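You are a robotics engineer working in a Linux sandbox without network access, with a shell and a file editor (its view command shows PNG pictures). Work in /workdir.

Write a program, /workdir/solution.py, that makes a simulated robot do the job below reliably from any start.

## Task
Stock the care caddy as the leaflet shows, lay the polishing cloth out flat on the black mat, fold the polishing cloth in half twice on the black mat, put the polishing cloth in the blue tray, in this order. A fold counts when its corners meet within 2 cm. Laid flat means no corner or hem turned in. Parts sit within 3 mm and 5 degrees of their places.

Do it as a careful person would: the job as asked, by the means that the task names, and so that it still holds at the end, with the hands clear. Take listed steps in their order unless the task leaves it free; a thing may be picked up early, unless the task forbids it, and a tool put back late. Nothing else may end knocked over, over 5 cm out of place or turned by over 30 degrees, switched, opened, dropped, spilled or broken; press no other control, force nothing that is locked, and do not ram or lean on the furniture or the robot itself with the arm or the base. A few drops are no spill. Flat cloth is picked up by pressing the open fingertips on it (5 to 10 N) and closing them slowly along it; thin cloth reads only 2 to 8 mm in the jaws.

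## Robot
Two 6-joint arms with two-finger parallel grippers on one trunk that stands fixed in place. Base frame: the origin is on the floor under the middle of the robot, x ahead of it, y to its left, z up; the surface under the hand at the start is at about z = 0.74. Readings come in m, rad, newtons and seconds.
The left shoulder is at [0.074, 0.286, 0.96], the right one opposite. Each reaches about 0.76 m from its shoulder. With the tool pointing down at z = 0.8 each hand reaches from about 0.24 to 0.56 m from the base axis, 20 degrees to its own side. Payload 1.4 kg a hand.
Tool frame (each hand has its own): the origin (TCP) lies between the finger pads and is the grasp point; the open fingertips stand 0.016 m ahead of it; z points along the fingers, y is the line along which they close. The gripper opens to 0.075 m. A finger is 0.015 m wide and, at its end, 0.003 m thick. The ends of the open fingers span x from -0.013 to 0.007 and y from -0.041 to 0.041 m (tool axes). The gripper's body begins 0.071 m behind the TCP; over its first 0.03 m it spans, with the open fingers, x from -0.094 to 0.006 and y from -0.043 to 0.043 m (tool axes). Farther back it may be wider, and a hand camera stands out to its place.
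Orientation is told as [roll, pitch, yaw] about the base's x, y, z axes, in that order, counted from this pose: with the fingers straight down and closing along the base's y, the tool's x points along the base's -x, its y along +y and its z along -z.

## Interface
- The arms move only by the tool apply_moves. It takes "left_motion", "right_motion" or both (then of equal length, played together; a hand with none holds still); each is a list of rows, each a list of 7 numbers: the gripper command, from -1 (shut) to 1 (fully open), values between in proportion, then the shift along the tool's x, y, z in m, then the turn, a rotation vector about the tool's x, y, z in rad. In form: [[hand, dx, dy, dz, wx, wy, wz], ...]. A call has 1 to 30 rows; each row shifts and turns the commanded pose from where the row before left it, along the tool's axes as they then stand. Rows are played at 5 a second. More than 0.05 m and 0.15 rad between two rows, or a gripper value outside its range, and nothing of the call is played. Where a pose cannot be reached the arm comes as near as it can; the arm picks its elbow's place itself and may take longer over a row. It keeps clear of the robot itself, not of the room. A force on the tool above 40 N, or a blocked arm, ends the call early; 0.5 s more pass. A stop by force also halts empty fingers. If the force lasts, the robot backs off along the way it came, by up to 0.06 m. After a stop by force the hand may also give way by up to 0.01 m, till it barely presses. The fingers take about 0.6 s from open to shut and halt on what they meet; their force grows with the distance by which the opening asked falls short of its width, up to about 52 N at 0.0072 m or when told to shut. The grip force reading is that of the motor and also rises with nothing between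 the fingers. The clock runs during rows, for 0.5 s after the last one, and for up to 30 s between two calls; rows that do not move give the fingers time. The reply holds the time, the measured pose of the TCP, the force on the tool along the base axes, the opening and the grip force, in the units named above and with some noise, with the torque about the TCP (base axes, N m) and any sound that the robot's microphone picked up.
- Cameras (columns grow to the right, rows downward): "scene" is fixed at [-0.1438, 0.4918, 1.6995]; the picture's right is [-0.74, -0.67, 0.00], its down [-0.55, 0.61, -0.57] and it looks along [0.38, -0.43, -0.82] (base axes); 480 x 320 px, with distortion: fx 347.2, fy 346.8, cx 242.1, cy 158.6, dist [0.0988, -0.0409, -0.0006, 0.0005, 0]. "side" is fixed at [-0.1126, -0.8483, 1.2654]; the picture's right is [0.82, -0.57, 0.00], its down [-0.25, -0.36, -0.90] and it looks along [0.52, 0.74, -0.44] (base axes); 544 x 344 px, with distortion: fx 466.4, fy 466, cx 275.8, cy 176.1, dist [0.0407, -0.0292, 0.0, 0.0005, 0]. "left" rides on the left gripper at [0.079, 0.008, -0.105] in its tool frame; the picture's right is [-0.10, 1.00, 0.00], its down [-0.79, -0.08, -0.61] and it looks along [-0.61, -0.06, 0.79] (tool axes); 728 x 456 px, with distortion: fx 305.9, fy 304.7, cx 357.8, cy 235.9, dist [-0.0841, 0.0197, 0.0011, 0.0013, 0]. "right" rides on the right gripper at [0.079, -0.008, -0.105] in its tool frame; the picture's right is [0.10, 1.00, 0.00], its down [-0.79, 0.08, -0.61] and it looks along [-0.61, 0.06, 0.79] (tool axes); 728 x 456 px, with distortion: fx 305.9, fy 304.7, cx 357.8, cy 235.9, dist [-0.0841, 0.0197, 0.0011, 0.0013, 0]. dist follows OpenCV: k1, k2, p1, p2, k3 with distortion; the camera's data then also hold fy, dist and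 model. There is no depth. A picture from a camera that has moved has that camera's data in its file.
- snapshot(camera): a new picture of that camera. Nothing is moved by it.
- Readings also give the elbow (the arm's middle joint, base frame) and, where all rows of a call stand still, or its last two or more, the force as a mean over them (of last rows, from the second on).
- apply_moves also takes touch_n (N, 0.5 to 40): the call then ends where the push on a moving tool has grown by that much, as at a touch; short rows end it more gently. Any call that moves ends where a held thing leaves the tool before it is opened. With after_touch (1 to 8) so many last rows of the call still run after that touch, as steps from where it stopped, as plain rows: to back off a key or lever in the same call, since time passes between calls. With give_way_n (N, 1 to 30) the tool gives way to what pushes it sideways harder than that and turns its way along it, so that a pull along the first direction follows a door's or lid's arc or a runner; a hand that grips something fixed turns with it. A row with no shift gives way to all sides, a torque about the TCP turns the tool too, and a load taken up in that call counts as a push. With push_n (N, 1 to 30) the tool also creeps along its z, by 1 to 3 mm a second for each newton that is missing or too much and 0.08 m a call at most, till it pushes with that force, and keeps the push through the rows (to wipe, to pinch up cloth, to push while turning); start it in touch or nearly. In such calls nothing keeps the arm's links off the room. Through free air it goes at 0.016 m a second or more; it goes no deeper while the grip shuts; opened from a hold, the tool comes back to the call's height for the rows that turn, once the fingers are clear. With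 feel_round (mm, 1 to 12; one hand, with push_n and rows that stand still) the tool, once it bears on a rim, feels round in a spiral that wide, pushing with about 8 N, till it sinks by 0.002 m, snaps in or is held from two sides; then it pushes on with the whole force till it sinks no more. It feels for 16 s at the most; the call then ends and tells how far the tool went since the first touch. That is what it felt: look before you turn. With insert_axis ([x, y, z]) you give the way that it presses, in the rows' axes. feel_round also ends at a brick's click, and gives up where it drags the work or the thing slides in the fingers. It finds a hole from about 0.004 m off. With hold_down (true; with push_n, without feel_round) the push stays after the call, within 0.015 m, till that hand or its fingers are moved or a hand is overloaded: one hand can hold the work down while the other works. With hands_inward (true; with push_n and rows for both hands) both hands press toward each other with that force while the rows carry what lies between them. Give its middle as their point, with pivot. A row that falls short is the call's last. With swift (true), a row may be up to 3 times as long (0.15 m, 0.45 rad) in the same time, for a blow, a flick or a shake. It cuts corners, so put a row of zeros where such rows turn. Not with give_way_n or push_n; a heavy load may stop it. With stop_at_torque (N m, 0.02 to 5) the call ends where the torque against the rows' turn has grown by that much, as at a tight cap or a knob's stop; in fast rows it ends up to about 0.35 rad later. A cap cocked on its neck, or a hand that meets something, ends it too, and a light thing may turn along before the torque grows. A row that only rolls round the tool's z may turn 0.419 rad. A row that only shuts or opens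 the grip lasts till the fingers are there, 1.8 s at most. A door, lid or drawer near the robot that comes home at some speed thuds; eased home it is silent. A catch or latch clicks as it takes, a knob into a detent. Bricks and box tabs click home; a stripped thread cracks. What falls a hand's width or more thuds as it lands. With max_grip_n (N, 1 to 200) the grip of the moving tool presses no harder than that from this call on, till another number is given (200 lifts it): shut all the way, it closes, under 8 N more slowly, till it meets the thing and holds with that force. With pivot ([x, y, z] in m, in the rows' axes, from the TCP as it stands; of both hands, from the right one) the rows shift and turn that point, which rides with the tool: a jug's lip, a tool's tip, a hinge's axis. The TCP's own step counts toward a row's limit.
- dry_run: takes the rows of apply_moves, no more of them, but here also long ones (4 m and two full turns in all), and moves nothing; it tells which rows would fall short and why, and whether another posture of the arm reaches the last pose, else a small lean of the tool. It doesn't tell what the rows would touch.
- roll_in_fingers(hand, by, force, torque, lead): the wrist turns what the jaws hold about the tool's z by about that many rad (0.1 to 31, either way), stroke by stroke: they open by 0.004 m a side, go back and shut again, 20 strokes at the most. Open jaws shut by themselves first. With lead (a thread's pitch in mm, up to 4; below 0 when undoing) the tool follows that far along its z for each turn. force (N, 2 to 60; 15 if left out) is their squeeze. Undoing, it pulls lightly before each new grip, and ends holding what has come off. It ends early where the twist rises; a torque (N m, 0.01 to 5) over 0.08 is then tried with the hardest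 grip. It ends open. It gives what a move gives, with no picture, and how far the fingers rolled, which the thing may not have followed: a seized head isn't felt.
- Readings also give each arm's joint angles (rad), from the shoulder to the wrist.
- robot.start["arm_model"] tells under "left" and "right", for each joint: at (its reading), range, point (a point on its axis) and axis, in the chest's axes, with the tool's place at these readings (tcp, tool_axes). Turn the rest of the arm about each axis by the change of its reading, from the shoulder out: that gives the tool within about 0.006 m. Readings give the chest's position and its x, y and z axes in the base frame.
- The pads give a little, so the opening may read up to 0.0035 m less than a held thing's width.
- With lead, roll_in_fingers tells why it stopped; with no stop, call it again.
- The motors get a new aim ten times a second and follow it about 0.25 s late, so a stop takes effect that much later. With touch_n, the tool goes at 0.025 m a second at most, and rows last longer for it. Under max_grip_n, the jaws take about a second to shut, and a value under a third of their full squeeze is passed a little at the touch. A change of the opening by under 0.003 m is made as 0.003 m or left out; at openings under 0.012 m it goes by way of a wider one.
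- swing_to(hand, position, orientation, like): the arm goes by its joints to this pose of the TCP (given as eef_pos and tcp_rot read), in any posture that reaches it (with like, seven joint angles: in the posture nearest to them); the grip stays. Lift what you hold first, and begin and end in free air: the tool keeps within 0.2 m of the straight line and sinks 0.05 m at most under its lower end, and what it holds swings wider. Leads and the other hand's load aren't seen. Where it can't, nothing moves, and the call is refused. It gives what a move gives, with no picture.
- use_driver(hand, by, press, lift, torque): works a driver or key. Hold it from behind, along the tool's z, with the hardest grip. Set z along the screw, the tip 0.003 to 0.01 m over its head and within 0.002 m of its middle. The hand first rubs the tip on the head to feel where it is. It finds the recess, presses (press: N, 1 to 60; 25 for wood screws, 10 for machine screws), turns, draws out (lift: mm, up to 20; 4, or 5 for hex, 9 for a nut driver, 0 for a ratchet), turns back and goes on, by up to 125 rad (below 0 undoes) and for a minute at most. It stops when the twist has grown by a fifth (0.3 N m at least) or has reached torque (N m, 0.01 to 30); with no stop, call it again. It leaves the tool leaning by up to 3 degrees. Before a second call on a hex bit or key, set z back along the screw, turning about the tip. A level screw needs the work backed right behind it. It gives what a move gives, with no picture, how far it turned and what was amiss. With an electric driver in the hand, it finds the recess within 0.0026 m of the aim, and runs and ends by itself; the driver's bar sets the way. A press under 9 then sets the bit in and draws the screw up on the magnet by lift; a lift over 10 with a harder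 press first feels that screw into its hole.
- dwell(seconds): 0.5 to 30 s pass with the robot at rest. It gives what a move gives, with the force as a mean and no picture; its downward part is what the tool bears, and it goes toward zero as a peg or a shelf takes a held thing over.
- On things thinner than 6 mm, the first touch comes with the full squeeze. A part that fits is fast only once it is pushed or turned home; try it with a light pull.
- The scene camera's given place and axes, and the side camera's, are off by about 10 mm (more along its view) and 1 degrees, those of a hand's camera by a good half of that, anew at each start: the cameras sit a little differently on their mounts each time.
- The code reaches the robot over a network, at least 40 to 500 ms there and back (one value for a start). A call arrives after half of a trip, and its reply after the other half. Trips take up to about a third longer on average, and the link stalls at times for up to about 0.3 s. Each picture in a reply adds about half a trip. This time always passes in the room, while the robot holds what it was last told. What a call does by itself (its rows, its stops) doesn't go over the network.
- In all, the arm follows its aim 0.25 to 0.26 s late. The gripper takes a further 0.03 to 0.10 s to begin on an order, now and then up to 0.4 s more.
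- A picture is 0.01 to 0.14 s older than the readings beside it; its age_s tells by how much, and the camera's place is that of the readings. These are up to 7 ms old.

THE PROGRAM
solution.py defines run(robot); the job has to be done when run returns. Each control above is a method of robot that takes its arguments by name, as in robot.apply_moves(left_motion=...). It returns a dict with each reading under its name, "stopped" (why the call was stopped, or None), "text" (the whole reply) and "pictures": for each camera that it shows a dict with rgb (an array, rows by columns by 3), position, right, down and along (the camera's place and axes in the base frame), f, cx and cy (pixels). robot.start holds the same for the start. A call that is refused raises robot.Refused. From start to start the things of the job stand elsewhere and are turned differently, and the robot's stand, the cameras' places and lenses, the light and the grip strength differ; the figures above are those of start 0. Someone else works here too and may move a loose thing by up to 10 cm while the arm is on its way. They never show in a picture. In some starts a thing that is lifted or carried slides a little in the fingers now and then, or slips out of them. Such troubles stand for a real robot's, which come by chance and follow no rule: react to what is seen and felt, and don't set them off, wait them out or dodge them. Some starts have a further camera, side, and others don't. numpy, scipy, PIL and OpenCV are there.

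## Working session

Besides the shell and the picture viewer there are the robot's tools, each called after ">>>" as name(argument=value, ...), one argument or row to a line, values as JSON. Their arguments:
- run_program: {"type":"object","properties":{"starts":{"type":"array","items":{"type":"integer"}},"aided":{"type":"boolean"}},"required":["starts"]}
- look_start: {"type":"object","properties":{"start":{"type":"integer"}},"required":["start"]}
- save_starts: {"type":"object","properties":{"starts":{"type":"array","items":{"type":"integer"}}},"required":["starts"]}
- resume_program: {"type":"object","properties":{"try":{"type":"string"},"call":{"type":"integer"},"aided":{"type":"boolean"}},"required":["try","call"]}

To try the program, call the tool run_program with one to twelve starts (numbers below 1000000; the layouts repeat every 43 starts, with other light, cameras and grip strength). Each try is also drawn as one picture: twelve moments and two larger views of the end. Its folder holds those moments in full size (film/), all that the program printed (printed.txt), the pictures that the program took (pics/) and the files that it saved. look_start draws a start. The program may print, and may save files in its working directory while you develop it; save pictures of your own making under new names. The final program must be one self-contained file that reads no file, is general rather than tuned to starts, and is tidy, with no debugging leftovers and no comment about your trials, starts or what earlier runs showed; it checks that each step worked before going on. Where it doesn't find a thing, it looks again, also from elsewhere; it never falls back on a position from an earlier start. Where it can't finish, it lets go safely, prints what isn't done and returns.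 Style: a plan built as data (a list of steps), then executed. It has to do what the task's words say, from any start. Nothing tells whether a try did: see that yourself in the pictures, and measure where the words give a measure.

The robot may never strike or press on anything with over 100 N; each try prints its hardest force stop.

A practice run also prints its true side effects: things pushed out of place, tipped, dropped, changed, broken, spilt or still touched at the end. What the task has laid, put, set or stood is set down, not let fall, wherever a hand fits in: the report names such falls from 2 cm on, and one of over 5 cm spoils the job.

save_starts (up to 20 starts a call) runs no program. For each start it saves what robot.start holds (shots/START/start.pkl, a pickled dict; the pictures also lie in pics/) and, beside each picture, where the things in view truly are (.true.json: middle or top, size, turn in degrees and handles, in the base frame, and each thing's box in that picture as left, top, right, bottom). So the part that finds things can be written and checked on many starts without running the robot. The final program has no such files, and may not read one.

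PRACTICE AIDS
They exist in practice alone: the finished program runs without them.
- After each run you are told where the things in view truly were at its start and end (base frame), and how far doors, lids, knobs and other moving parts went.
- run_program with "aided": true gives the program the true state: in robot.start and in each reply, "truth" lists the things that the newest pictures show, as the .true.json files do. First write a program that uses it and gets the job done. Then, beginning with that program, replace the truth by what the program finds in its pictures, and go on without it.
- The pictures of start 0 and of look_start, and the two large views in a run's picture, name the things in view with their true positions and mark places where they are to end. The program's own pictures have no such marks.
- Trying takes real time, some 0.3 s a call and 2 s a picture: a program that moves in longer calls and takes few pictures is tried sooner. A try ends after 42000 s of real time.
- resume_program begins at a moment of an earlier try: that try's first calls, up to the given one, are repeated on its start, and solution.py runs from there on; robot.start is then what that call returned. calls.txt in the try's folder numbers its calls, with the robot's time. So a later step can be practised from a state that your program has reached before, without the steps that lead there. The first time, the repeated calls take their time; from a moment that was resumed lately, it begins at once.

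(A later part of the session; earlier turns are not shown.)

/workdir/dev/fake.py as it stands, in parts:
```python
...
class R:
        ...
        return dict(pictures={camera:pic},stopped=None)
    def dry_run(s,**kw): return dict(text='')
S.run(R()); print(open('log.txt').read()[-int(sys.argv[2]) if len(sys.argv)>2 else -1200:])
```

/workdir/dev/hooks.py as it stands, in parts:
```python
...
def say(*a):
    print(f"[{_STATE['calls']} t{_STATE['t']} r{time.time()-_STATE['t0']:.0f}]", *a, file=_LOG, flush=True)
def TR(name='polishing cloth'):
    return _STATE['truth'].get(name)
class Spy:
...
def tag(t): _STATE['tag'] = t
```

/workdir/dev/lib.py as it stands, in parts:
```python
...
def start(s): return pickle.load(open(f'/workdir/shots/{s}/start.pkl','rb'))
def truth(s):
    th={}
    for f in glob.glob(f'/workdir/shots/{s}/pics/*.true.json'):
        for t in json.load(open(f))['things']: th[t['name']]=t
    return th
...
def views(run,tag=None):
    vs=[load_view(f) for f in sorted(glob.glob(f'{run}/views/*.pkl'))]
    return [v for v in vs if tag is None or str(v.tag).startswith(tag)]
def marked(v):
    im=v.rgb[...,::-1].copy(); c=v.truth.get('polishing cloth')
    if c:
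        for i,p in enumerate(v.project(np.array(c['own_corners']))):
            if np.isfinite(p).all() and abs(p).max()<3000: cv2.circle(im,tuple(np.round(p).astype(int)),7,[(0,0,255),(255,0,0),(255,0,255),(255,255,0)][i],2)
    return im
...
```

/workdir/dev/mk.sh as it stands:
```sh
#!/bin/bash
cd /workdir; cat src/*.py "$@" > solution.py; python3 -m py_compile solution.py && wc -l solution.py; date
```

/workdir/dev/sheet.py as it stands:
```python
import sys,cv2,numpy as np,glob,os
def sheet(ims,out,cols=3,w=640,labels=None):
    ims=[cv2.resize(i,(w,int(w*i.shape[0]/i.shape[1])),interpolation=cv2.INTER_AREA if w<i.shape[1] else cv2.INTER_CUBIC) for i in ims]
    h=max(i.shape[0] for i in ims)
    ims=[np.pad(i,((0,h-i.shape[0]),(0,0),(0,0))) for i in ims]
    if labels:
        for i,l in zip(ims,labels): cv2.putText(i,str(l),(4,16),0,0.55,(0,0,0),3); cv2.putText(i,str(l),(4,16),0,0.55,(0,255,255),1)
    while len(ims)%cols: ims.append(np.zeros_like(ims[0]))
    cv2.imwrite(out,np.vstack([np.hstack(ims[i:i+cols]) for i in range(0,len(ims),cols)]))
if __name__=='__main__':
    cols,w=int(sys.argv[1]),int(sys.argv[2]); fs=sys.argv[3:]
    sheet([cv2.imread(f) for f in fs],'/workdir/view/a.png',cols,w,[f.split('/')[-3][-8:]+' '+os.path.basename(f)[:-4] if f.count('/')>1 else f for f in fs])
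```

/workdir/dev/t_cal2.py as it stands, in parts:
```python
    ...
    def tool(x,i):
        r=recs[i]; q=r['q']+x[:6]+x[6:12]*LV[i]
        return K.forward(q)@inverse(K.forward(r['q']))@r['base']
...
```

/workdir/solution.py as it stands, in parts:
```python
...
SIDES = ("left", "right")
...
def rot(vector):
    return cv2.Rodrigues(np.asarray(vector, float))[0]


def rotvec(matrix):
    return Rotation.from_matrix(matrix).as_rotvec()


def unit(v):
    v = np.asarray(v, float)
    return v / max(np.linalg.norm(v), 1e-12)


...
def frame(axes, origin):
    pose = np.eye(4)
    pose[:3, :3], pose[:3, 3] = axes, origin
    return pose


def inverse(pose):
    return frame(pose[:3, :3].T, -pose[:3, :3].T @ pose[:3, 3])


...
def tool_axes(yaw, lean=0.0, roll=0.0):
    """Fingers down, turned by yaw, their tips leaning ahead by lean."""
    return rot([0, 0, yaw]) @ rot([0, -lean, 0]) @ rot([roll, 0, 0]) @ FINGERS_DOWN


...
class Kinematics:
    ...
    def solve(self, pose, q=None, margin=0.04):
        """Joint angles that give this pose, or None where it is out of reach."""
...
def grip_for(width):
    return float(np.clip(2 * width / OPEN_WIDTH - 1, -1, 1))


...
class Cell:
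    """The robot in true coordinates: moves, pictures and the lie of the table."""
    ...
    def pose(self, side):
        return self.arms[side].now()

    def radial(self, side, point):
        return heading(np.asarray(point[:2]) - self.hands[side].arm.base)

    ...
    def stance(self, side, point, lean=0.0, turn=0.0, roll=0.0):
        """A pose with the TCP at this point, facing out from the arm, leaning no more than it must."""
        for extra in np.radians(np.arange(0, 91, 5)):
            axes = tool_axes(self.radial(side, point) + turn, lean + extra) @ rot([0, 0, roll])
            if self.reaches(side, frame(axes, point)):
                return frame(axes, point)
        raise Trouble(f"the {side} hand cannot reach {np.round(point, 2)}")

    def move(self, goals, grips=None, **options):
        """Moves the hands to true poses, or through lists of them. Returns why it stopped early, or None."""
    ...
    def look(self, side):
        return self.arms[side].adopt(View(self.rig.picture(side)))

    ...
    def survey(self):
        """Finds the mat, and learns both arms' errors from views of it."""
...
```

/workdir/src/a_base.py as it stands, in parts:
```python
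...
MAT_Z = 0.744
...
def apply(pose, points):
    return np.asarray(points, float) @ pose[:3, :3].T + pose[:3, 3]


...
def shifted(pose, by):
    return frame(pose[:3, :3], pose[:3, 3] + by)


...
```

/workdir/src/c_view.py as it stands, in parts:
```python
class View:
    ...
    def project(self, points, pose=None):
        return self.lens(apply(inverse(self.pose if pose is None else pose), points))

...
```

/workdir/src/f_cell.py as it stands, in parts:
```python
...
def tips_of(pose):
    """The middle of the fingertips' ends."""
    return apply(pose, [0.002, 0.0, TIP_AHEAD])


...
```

View /workdir/view/a.png

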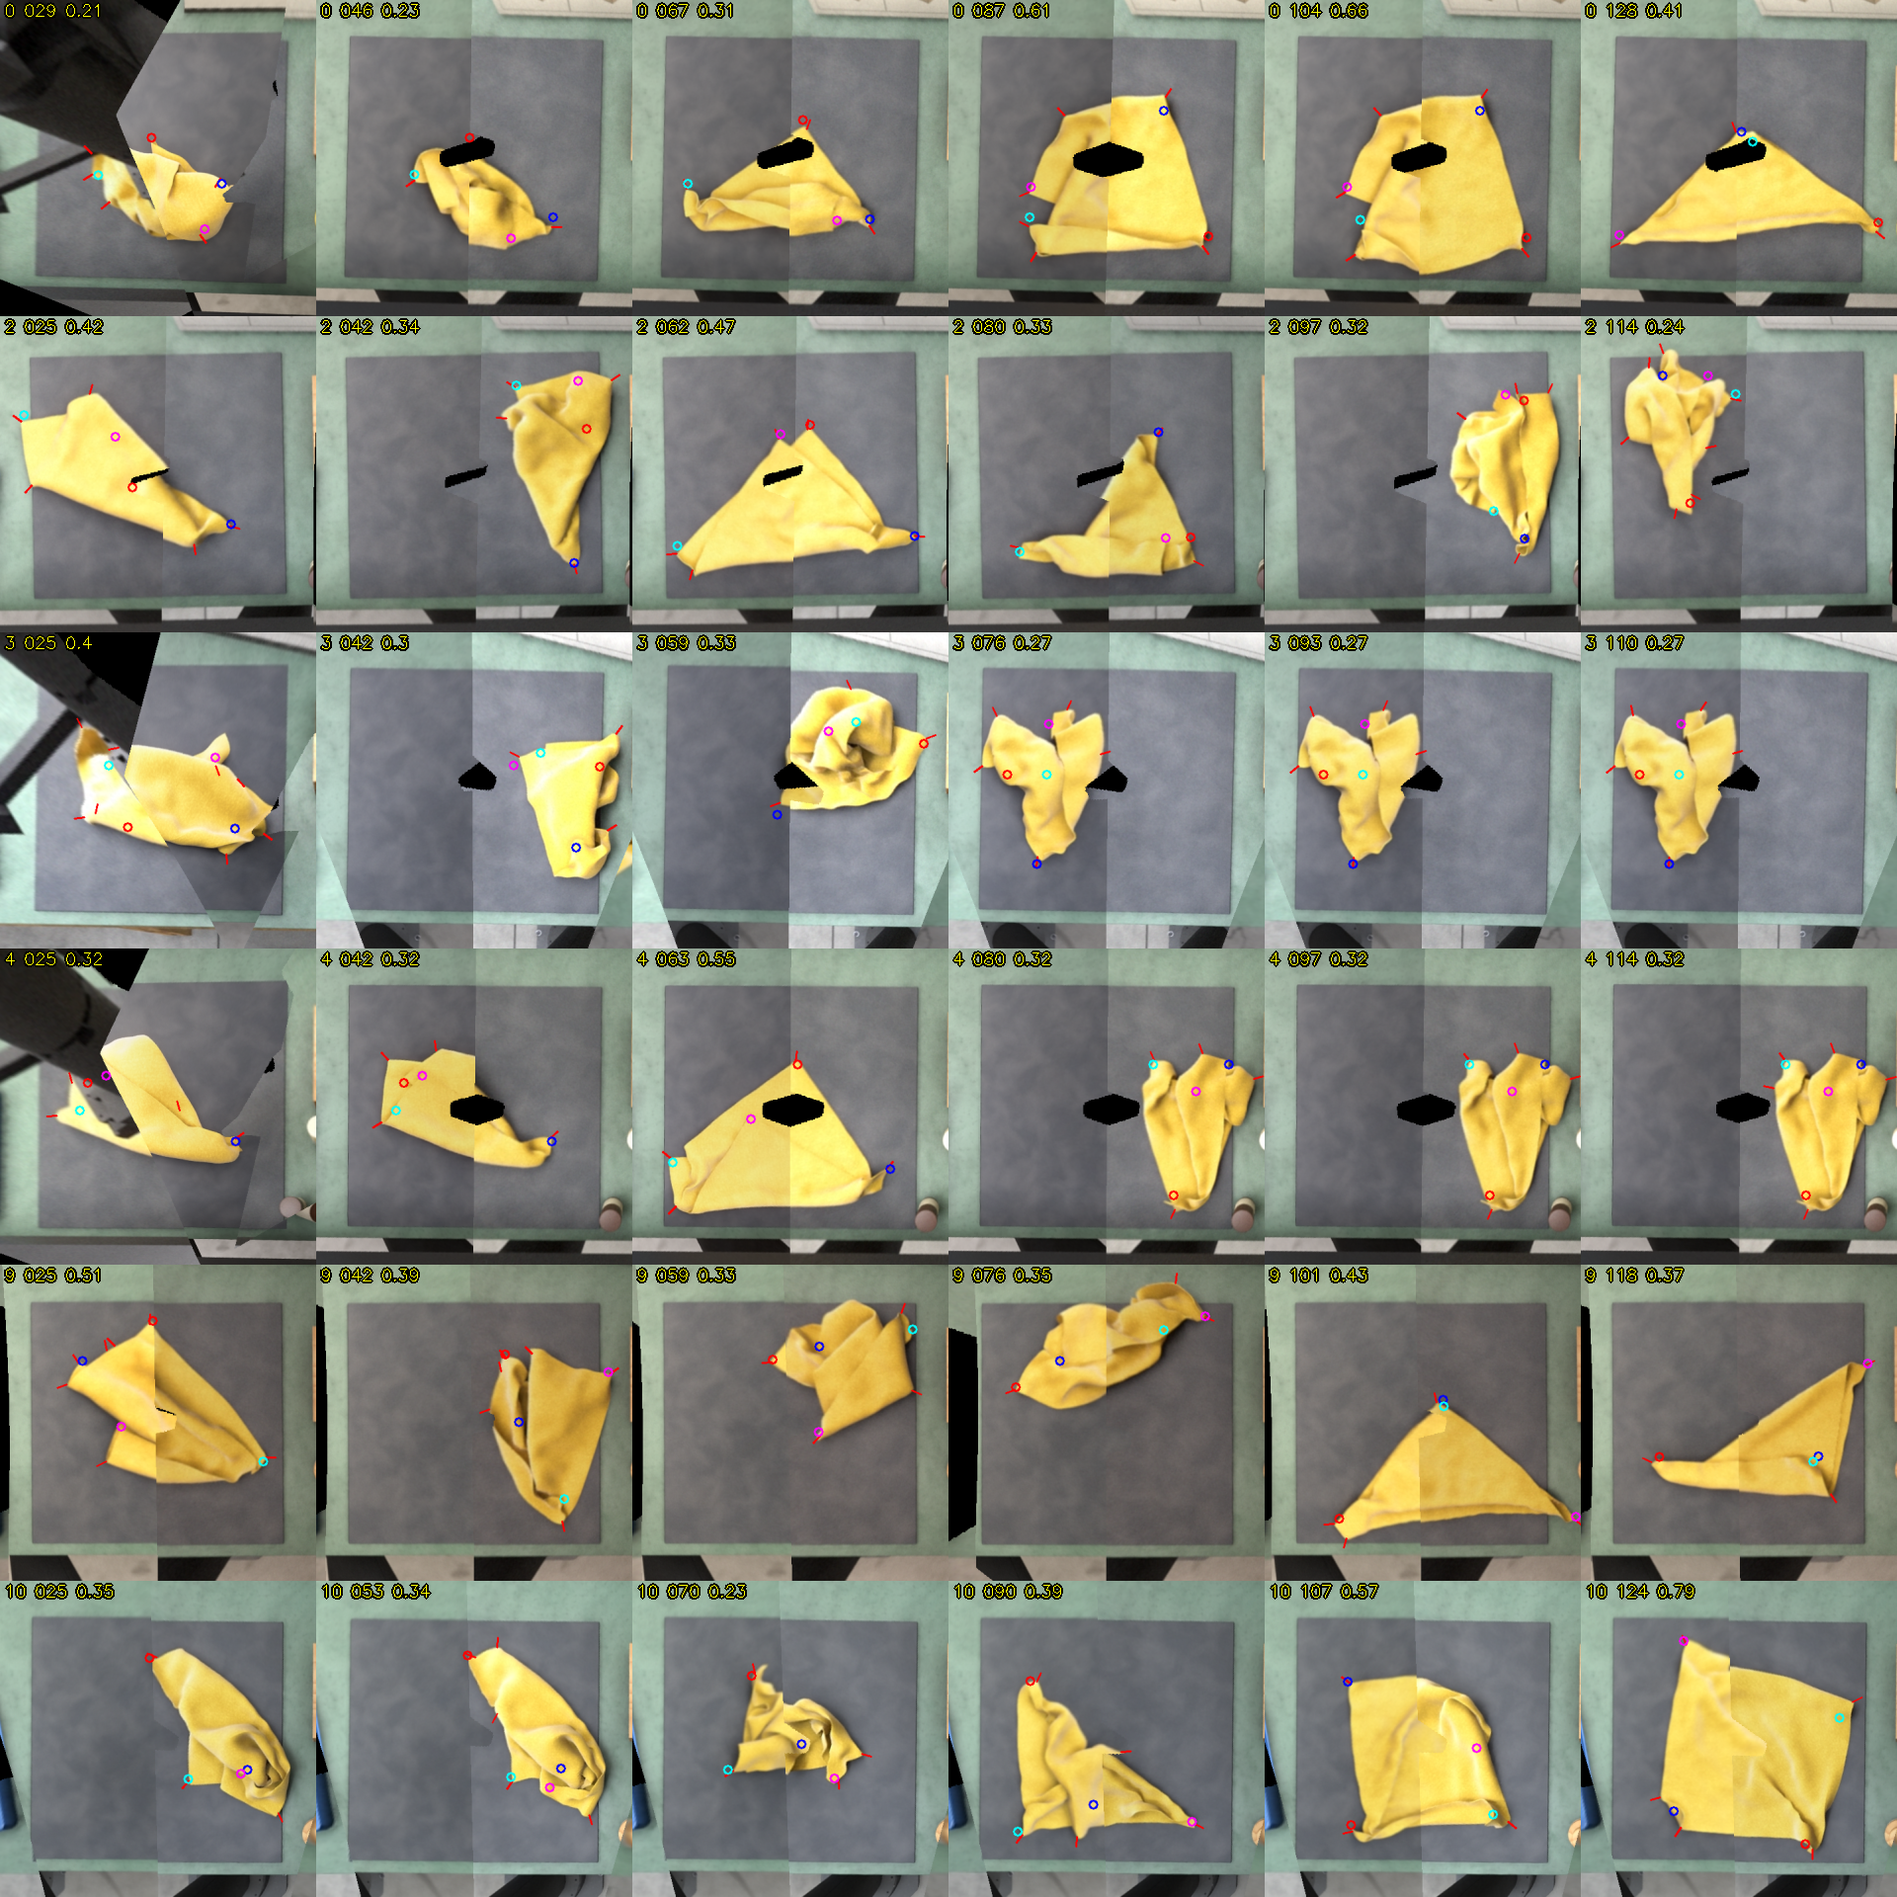

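```bash
cd /workdir && cat runs/009*/log.txt | grep note | sed -E 's/^\[[^]]*\] +//; s/[0-9]+\.[0-9]+/N/g; s/row [0-9, ]+/row /g' | cut -c1-210 | sort | uniq -c | sort -rn | head -20; for s in 2 9; do echo == $s; grep -E -A1 "refine|pinched" runs/009_start$s/log.txt | grep -E "refine|pinched|note" | sed -E 's/\[\[.*\]\]//' | cut -c1-150; done; grep spread runs/009_start0/log.txt | tail -22 | cut -c1-120;  grep spread runs/009_start10/log.txt | tail -9 | cut -c1-120
```

```text
     83 note apply_moves {} {'stops so far': 1}
     42 note apply_moves {} {'stops so far': '1, the hardest at 40 N'}
     20 note apply_moves {} {'right hand out of reach, approached as far as the arm can': 'row (row : the arm would meet the other arm; short by N m and N rad)'}
     20 note apply_moves {} {'left hand out of reach, approached as far as the arm can': 'row (row : the arm would meet the other arm; short by N m and N rad)'}
     10 note apply_moves {} {'left hand out of reach, approached as far as the arm can': 'row (row : the arm would meet the other arm; short by N m and N rad)', 'stops so far': 1}
      8 note apply_moves {'push_n': 6} {'stops so far': 1}
      5 note apply_moves {} {'right hand out of reach, approached as far as the arm can': 'row (row : the arm would meet the other arm; short by N m and N rad)', 'stops so far': 1}
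      4 note apply_moves {'push_n': 6} {'stops so far': '1, the hardest at 40 N'}
      3 note dry_run {} {'left hand would fall short': "row (row : the arm would meet the robot's body; short by N m and N rad; no clear posture reaches the last pose from here)"}
      3 note apply_moves {} {'stopped': 'stopped in row (left hand): the arm was blocked (arm near the other arm); the commanded pose is now the measured one', 'left hand out of reach, approached as far as the arm can'
      3 note apply_moves {} {'right hand out of reach, approached as far as the arm can': 'row (row : the arm would meet the other arm; short by N m and N rad)', 'stops so far': '1, the hardest at 40 N'}
      2 note apply_moves {} {'right hand out of reach, approached as far as the arm can': "row (row : the arm would meet the robot's body; short by N m and N rad)", 'stops so far': 1}
      1 note dry_run {} {'left hand would fall short': "row (row : the arm would meet the robot's body; short by N m and N rad; no clear posture reaches the last pose from here; it does with the tool turned by [N, N, N
      1 note apply_moves {} {'the left forearm leant on something, up to 7 N': '', 'stops so far': 1}
      1 note apply_moves {} {'the left forearm leant on something, up to 4 N': '', 'stops so far': 1}
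      1 note apply_moves {} {'stopped': 'stopped in row (left hand): the force on the tool passed its limit at 40 N (the readings are from after the stop); the commanded pose is now the measured one', 'stops so far': '
      1 note apply_moves {} {'stopped': 'stopped in row (left hand): the arm was blocked (arm near the other arm); the commanded pose is now the measured one', 'right hand out of reach, approached as far as the arm can
      1 note apply_moves {} {'stopped': "stopped in row (right hand): the arm was blocked (arm near the robot's body); the commanded pose is now the measured one", 'stops so far': 1, 'stopped in row (right hand)': "the
      1 note apply_moves {} {'right hand out of reach, approached as far as the arm can': 'row (row : joint 4 at its end (1 is at the shoulder); short by N m and N rad)'}
      1 note apply_moves {} {'right hand out of reach, approached as far as the arm can': 'row (row : joint 4 at its end (1 is at the shoulder); short by N m and N rad)', 'stops so far': 1}
== 2
[16 t26.6 r52] refine left [ 0.003 -0.004  0.   ]
[18 t32.9 r78] pinched L [0.555 0.435 0.743] 0.0017 R [ 0.29  -0.109  0.973] 0.0  0.18
[28 t55.6 r166] refine left [0.005 0.004 0.   ]
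[29 t55.6 r167] refine right [-0.002  0.004  0.   ]
[31 t67.2 r230] pinched L [0.421 0.325 0.746] 0.0 R [0.271 0.047 0.751] 0.0019  0.4
[45 t92.5 r366] refine left [-0. -0.  0.]
[46 t92.5 r368] refine right [-0.001  0.002  0.   ]
[48 t99.9 r399] pinched L [0.472 0.049 0.748] 0.0006 R [ 0.229 -0.012  0.748] 0.0023  0.31
[65 t132.7 r570] refine left [ 0.003 -0.002  0.   ]
[66 t132.7 r571] refine right [0.002 0.003 0.   ]
[68 t139.8 r600] pinched L [0.24  0.282 0.747] 0.0025 R [0.403 0.121 0.751] 0.0022  0.43
[83 t169.6 r743] refine left [-0.012 -0.001  0.   ]
[84 t169.6 r744] refine right [0.003 0.002 0.   ]
[85 t172.1 r746]    note apply_moves {} {'left hand out of reach, approached as far as the arm can': "row 2 (row 2: the arm would meet the robot's bod
[86 t177.6 r767] pinched L [0.222 0.25  0.749] 0.0 R [0.391 0.065 0.75 ] 0.0014  0.32
[100 t202.0 r860] refine left [ 0.008 -0.011  0.   ]
[101 t202.0 r862] refine right [-0.001  0.008  0.   ]
[102 t204.3 r863]    note apply_moves {} {'right hand out of reach, approached as far as the arm can': "row 1 (row 1: the arm would meet the robot's b
[103 t211.8 r893] pinched L [ 0.464 -0.022  0.754] 0.0012 R [ 0.237 -0.023  0.772] 0.0  0.32
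[104 t213.0 r898]    note apply_moves {} {'right hand out of reach, approached as far as the arm can': 'row 1 (row 1: the arm would meet the other arm
== 9
[16 t24.1 r44] refine left [-0.019  0.001  0.   ]
[18 t30.0 r86] pinched L [0.588 0.263 0.748] 0.0027 R [ 0.289 -0.358  0.974] 0.0  0.19
[28 t52.3 r187] refine left [ 0.001 -0.004  0.   ]
[29 t52.3 r188] refine right [ 0.003 -0.002  0.   ]
[31 t62.0 r247] pinched L [ 0.549 -0.141  0.751] 0.0 R [ 0.351 -0.263  0.748] 0.003  0.57
[46 t84.2 r398] refine right [ 0.004 -0.001  0.   ]
[48 t93.8 r462] pinched L [ 0.508 -0.215  0.754] 0.0 R [ 0.463 -0.313  0.748] 0.0019  0.38
[62 t115.8 r560] refine left [-0.002 -0.003  0.   ]
[63 t115.8 r561] refine right [0.002 0.004 0.   ]
[65 t126.9 r614] pinched L [ 0.52  -0.143  0.751] 0.0022 R [ 0.397 -0.168  0.748] 0.0027  0.27
[79 t148.5 r721] refine left [ 0.002 -0.001  0.   ]
[80 t148.5 r723] refine right [ 0.003 -0.002  0.   ]
[82 t156.2 r759] pinched L [ 0.469 -0.004  0.748] 0.0019 R [ 0.56  -0.254  0.749] 0.0014  0.34
[104 t188.4 r906] refine left [ 0.01  -0.001  0.   ]
[105 t188.4 r907] refine right [ 0.001 -0.001  0.   ]
[107 t195.4 r943] pinched L [ 0.257 -0.008  0.75 ] 0.0016 R [ 0.405 -0.149  0.748] 0.0035  0.45
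[39 t56.4 r268]   spread 0.232 +0.017 [-1.   0.6 -0.1] [1.3 1.5 1.1] 0.0 0.0
[56 t84.6 r456]   spread 0.190 +0.017 [ 1.7 -1.5  1.2] [1.6 1.3 1.4] 0.0018 0.0036
[57 t85.5 r463]   spread 0.215 +0.025 [ 1.2 -0.9  1.1] [1.1 1.2 0.4] 0.0018 0.0036
[58 t86.3 r470]   spread 0.229 +0.014 [ 1.  -1.7  1.2] [1.2 2.2 0.3] 0.0018 0.0036
[59 t87.1 r477]   spread 0.244 +0.015 [ 1.6 -2.9  1.3] [0.9 3.9 0.8] 0.0018 0.0036
[60 t87.9 r484]   spread 0.248 +0.004 [ 2.  -5.6  1.2] [1.5 6.7 0.3] 0.0018 0.0036
[77 t118.4 r651]   spread 0.193 +0.021 [1.4 0.3 0.1] [1.7 1.8 1.1] 0.0015 0.0015
[78 t119.4 r657]   spread 0.221 +0.027 [ 0.7 -0.6  0.5] [1.5 0.8 0.5] 0.0015 0.0015
[79 t120.2 r662]   spread 0.242 +0.021 [ 1.  -0.6  0.5] [1.2 1.5 0.8] 0.0015 0.0015
[80 t121.1 r667]   spread 0.253 +0.011 [ 1.7 -2.8  1.2] [0.5 2.9 1.3] 0.0015 0.0015
[97 t144.2 r745]   spread 0.250 +0.018 [0.6 0.2 0.8] [1.4 0.6 0.2] 0.0 0.0
[114 t166.6 r845]   spread 0.243 +0.025 [ 1.2 -1.6  0.2] [0.3 1.2 0.7] 0.0024 0.0027
[115 t167.4 r851]   spread 0.268 +0.025 [ 0.6 -1.9  0.3] [1.2 1.  1.3] 0.0024 0.0027
[116 t168.2 r857]   spread 0.293 +0.025 [ 0.9 -0.8  1.1] [0.5 0.5 0.4] 0.0024 0.0027
[117 t169.0 r863]   spread 0.318 +0.025 [ 1.3 -0.9 -1.3] [0.9 0.4 1. ] 0.0024 0.0027
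[118 t169.8 r868]   spread 0.345 +0.027 [ 1.5 -0.4  0.9] [0.6 1.2 1.5] 0.0024 0.0027
[119 t170.7 r873]   spread 0.363 +0.018 [ 1.1 -1.8  0.3] [0.9 2.  1.1] 0.0024 0.0027
[120 t171.6 r878]   spread 0.377 +0.014 [ 0.7 -2.6  1.2] [0.6 3.  2.1] 0.0024 0.0027
[121 t172.4 r884]   spread 0.390 +0.013 [ 0.6 -4.1  0.4] [1.5 3.9 0.7] 0.0024 0.0027
[45 t68.5 r279]   spread 0.430 +0.025 [ 2.  -0.9  1.2] [-0.3 -0.9  0.1] 0.04 0.0399
[46 t69.3 r281]   spread 0.453 +0.023 [ 1.8 -0.4  1.5] [-0.7 -0.2  0.5] 0.04 0.0399
[63 t100.6 r483]   spread 0.154 +0.006 [ 1.9 -4.   1.1] [1.2 2.6 0.5] 0.0025 0.0036
[80 t124.2 r629]   spread 0.184 +0.025 [ 1. -2.  2.] [1.7 0.9 1.1] 0.0025 0.0025
[81 t125.2 r636]   spread 0.205 +0.021 [-2.3  0.4 -1.5] [0.5 1.6 1. ] 0.0025 0.0025
[82 t126.0 r642]   spread 0.225 +0.020 [ 2.  -2.9  1.6] [0.6 0.9 0.5] 0.0025 0.0025
[83 t127.1 r649]   spread 0.233 +0.008 [ 0.7 -2.6  0.4] [-1.3  2.2 -0.5] 0.0025 0.0025
[100 t154.0 r773]   spread 0.204 +0.007 [ 2.5 -4.5  1.1] [0.8 3.3 0.3] 0.0018 0.0013
[117 t182.8 r919]   spread 0.187 +0.006 [ 0.9 -4.1  2.3] [-0.3  3.1 -0.1] 0.0015 0.0025
```

```bash
cd /workdir && cat > /tmp/a.py <<'E'
from lib import *
ims=[];lab=[]
for s in (0,2,4,9,10,3):
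    for v in views(f'runs/009_start{s}','pre')[1:]:
        if v.tool[2,3]>0.86: continue
        im=marked(v); t=tips_of(v.tool); G=shifted(v.tool,[0,0,MAT_Z-t[2]])
        for sg in(-1,1):
            a,b=v.project(apply(G,[[0.007,sg*0.02,0.016],[-0.004,sg*0.02,0.016]])); cv2.line(im,tuple(a.round().astype(int)),tuple(b.round().astype(int)),(0,255,0),3)
        ims.append(im[0:300,180:540]); lab.append(f'{s} {v.name}')
print(len(ims)); sheet(ims[:40],'view/a.png',8,240,lab)
E
./py /tmp/a.py
```

```text
51
```

View /workdir/view/a.png

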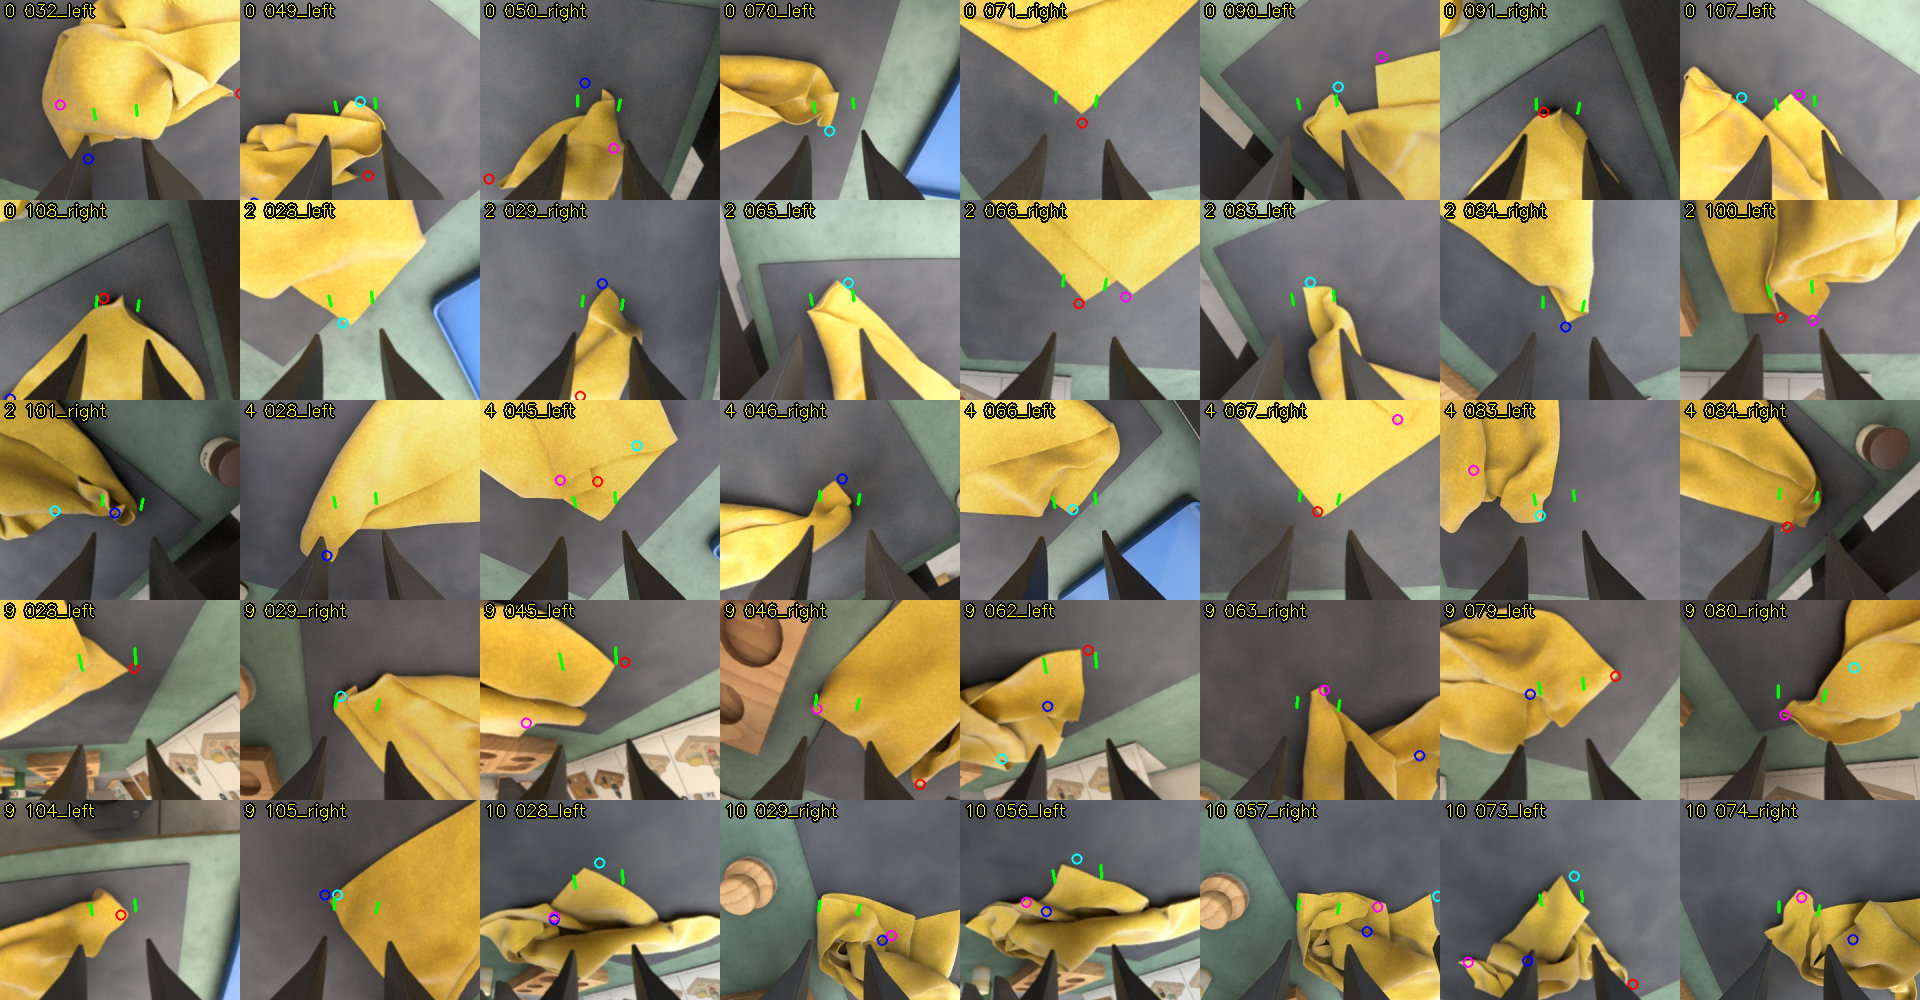

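```bash
cd /workdir && cat > dev/x_probe.py <<'E'

import re
def rows_of(h, poses):
    rows = []; last = h.aim
    for X in poses:
        st = inverse(last) @ X; last = X; rows.append([-1.0, *map(float, st[:3,3]), *map(float, rotvec(st[:3,:3]))])
    return rows
def rpose(c, s, p, rng):
    r = c.radial(s, p); lean = rng.choice([0, 0, rng.uniform(0, 0.8)])
    return frame(tool_axes(r, lean) @ rot([0, 0, rng.uniform(-1.9, 1.9)]), p)
def probe(c, n):
    rng = np.random.default_rng(n); data = []; t0 = time.time()
    while len(data) < 450 and time.time()-t0 < 330:
        kind = 'body' if rng.random() < 0.25 else 'arm'; paths = {}
        if kind == 'arm':
            p = np.array([rng.uniform(0.27, 0.55), rng.uniform(-0.2, 0.2), rng.choice([0.76, 0.8, rng.uniform(0.8, 1.05)])])
            off = rng.normal(0, 1, 3)*[0.07, 0.03, 0.03*(p[2] > 0.81)]
            for s, h in c.hands.items():
                X = rpose(c, s, p + h.sign*off, rng); d = unit(np.r_[h.arm.base - X[:2,3], 0] * [0.4, 1, 0])
                paths[s] = [shifted(X, d*a) for a in np.linspace(0.17, -0.02, 29)]
        else:
            s = SIDES[rng.integers(2)]; h = c.hands[s]
            X = rpose(c, s, np.array([0.2, h.sign*rng.uniform(-0.2, 0.6), rng.choice([0.76, 0.78, rng.uniform(0.78, 0.95)])]), rng)
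            paths[s] = [shifted(X, [a, 0, 0]) for a in np.linspace(0.15, -0.03, 29)]
        qs = {}
        for s, path in paths.items():
            q = c.hands[s].arm.at; qs[s] = []
            for X in path:
                q = c.hands[s].arm.solve(X, q, 0.06)
                if q is None: break
                qs[s].append(q)
        k = min(len(q) for q in qs.values())
        if k < 15: continue
        try: text = c.rig.robot._r.dry_run(**{s+'_motion': rows_of(c.hands[s], p[:k]) for s, p in paths.items()})['text']
        except Exception as e: text = 'ERR ' + str(e)
        data.append(dict(kind=kind, qs={s: np.array(q[:k]) for s, q in qs.items()}, text=text))
    pickle.dump((data, {k: v for k, v in c.rig.robot.start.items() if k not in ('pictures', 'truth')}), open('probe.pkl', 'wb'))
def run(robot):
    robot = Spy(robot); c = Cell(robot); tag('survey')
    n = int(os.getcwd().split('start')[-1])
    c.survey(); m = c.mat.place; say('mat', m, TR('black mat')['top'])
    c.move({s: c.stance(s, [0.30, h.sign*0.33, 0.97]) for s, h in c.hands.items()}, {s: -1 for s in SIDES})
    try: probe(c, n)
    except Exception: say(traceback.format_exc())
    tag('parts')
    for x, dy, z, roll in [(0.24, -0.30, 0.98, 0), (0.30, -0.16, 0.98, 1.1), (0.30, -0.50, 0.98, -1.1), (m[0]+0.0, -0.325, 0.93, 0), (m[0]+0.07, -0.325, 0.92, 0)]:
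        p = [x, m[1]+dy, z]; r = c.radial('right', p)
        try: c.move({'right': c.stance('right', p, 0, 0, float(np.clip(roll + r, -1.8, 1.8)))}, rest=1); c.look('right')
        except Exception: say(traceback.format_exc())
    tag('leaflet'); c.move({'right': c.stance('right', [m[0]+0.03, m[1]-0.25, 1.0], 0.6)}, rest=1); c.look('right')
    for s, h in c.hands.items():
        for p in ([m[0]-0.08, m[1]+h.sign*0.12], [min(m[0]+0.10, 0.52), m[1]+h.sign*0.10]):
            X = c.stance(s, [*p, MAT_Z+0.016]); X = shifted(X, [0,0,MAT_Z-tips_of(X)[2]])
            c.move({s: [c.stance(s, [*p, 0.95]), shifted(X, [0,0,0.04])]}, {s: grip_for(0.04)}); tag('touch'); c.look(s)
            for dz in (0.01, 0.0, -0.01, -0.02, -0.03):
                c.move({s: shifted(X, [0,0,dz])}, speed=0.05); say('press', s, dz, tips_of(c.pose(s)) - tips_of(X), h.force, np.degrees(rotvec(c.pose(s)[:3,:3] @ X[:3,:3].T)))
            c.move({s: [shifted(X, [0,0,0.05]), c.stance(s, [*p, 0.95])]})
        c.move({s: c.stance(s, [0.30, h.sign*0.33, 0.97])})
E
dev/mk.sh dev/hooks.py dev/x_probe.py; sed -i "s/def dry_run(s,\*\*kw): return dict(text='')/def dry_run(s,**kw): return dict(text='all rows can be reached')/" dev/fake.py; sed 's/len(data) < 450/len(data) < 5/' -i solution.py; timeout 250 ./py dev/fake.py 9 600; dev/mk.sh dev/hooks.py dev/x_probe.py
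```

```text
993 solution.py
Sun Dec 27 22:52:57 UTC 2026
993 solution.py
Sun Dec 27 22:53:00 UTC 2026Traceback (most recent call last):
  File "/workdir/dev/fake.py", line 38, in <module>
    S.run(R()); print(open('log.txt').read()[-int(sys.argv[2]) if len(sys.argv)>2 else -1200:])
    ~~~~~^^^^^
  File "/workdir/solution.py", line 989, in run
    c.move({s: [c.stance(s, [*p, 0.95]), shifted(X, [0,0,0.04])]}, {s: grip_for(0.04)}); tag('touch'); c.look(s)
    ~~~~~~^^^^^^^^^^^^^^^^^^^^^^^^^^^^^^^^^^^^^^^^^^^^^^^^^^^^^^^^^^^^^^^^^^^^^^^^^^^^^
  File "/workdir/solution.py", line 766, in move
    raise Trouble(f"a pose is out of the {side} hand's reach")
solution.Trouble: a pose is out of the left hand's reach
```

```bash
cd /workdir && sed -i 's/X = c.stance(s, \[\*p, MAT_Z+0.016\]);/X = c.stance(s, [*p, MAT_Z+0.075]);/' dev/x_probe.py && dev/mk.sh dev/hooks.py dev/x_probe.py && sed 's/len(data) < 450/len(data) < 5/' -i solution.py; for s in 9 2 1; do timeout 250 ./py dev/fake.py $s 200; done; dev/mk.sh dev/hooks.py dev/x_probe.py; ./py - <<'E'
from lib import *
for s in range(43):
    t=truth(s); m=np.array(t['black mat']['top']); l=t.get('leaflet'); c=t['polishing cloth']['centre']
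    print(s,m[:2],None if l is None else ((np.array(l['centre'])-m)[:2].round(2).tolist(),l['yaw']), end=' | ')
print(truth(0)['leaflet'])
E
```

```text
993 solution.py
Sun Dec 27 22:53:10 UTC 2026
7 -0.42 ]
[56 t67.4 r3] press right -0.02 [-0.005 -0.003 -0.028] [-0.4 -0.5  0. ] [ 0.076  0.813 -0.365]
[57 t68.2 r3] press right -0.03 [-0.005 -0.003 -0.038] [-0.4 -0.5  0. ] [ 0.05   0.808 -0.313]

3 -0.398]
[56 t68.6 r3] press right -0.02 [-0.002 -0.004 -0.029] [-0.3  0.6  0. ] [-0.273  0.801 -0.352]
[57 t69.6 r3] press right -0.03 [-0.002 -0.004 -0.039] [-0.3  0.6  0. ] [-0.289  0.788 -0.309]

9 -0.415]
[56 t66.4 r3] press right -0.02 [-0.004 -0.004 -0.029] [ 0.8 -0.1 -0.3] [-0.039  0.831 -0.364]
[57 t67.2 r3] press right -0.03 [-0.004 -0.004 -0.039] [ 0.8 -0.1 -0.3] [-0.063  0.821 -0.314]

993 solution.py
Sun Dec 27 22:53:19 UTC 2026
0 [0.353 0.03 ] ([0.31, -0.24], -90.0) | 1 [ 0.453 -0.02 ] None | 2 [0.353 0.13 ] ([0.31, -0.25], -91.0) | 3 [0.453 0.03 ] None | 4 [0.353 0.03 ] ([0.35, -0.16], -89.0) | 5 [ 0.353 -0.07 ] ([0.33, -0.12], -100.0) | 6 [ 0.403 -0.07 ] None | 7 [0.353 0.03 ] ([0.37, -0.22], -90.0) | 8 [ 0.453 -0.07 ] None | 9 [ 0.403 -0.12 ] None | 10 [ 0.453 -0.12 ] None | 11 [0.403 0.08 ] None | 12 [0.403 0.08 ] None | 13 [ 0.503 -0.02 ] None | 14 [0.403 0.08 ] ([0.3, -0.24], -92.0) | 15 [0.453 0.03 ] None | 16 [ 0.403 -0.02 ] ([0.3, -0.24], -92.0) | 17 [ 0.353 -0.07 ] ([0.33, -0.1], -103.0) | 18 [ 0.403 -0.02 ] None | 19 [ 0.503 -0.02 ] None | 20 [ 0.403 -0.07 ] ([0.32, -0.14], -93.0) | 21 [ 0.403 -0.02 ] ([0.34, -0.1], -79.0) | 22 [0.353 0.08 ] ([0.33, -0.22], -95.0) | 23 [ 0.353 -0.12 ] ([0.3, -0.18], -93.0) | 24 [ 0.403 -0.02 ] None | 25 [ 0.453 -0.07 ] ([0.3, -0.21], -101.0) | 26 [0.453 0.03 ] None | 27 [0.453 0.03 ] ([0.33, -0.21], -102.0) | 28 [0.353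 0.03 ] ([0.36, -0.2], -85.0) | 29 [0.403 0.03 ] None | 30 [0.353 0.08 ] None | 31 [0.503 0.08 ] None | 32 [0.453 0.03 ] ([0.34, -0.15], -87.0) | 33 [0.353 0.03 ] ([0.31, -0.17], -91.0) | 34 [0.353 0.03 ] ([0.36, -0.2], -84.0) | 35 [ 0.453 -0.07 ] None | 36 [ 0.453 -0.02 ] None | 37 [ 0.403 -0.07 ] ([0.35, -0.21], -96.0) | 38 [ 0.453 -0.07 ] None | 39 [ 0.353 -0.12 ] None | 40 [ 0.353 -0.02 ] ([0.31, -0.16], -93.0) | 41 [ 0.503 -0.02 ] None | 42 [ 0.453 -0.02 ] None | {'name': 'leaflet', 'centre': [0.667, -0.212, 0.873], 'size': [0.42, 0.193, 0.265], 'yaw': -90.0, 'tilt': 0, 'foot_top_z': [0.74, 1.005], 'box': [53, 291, 342, 486]}
```

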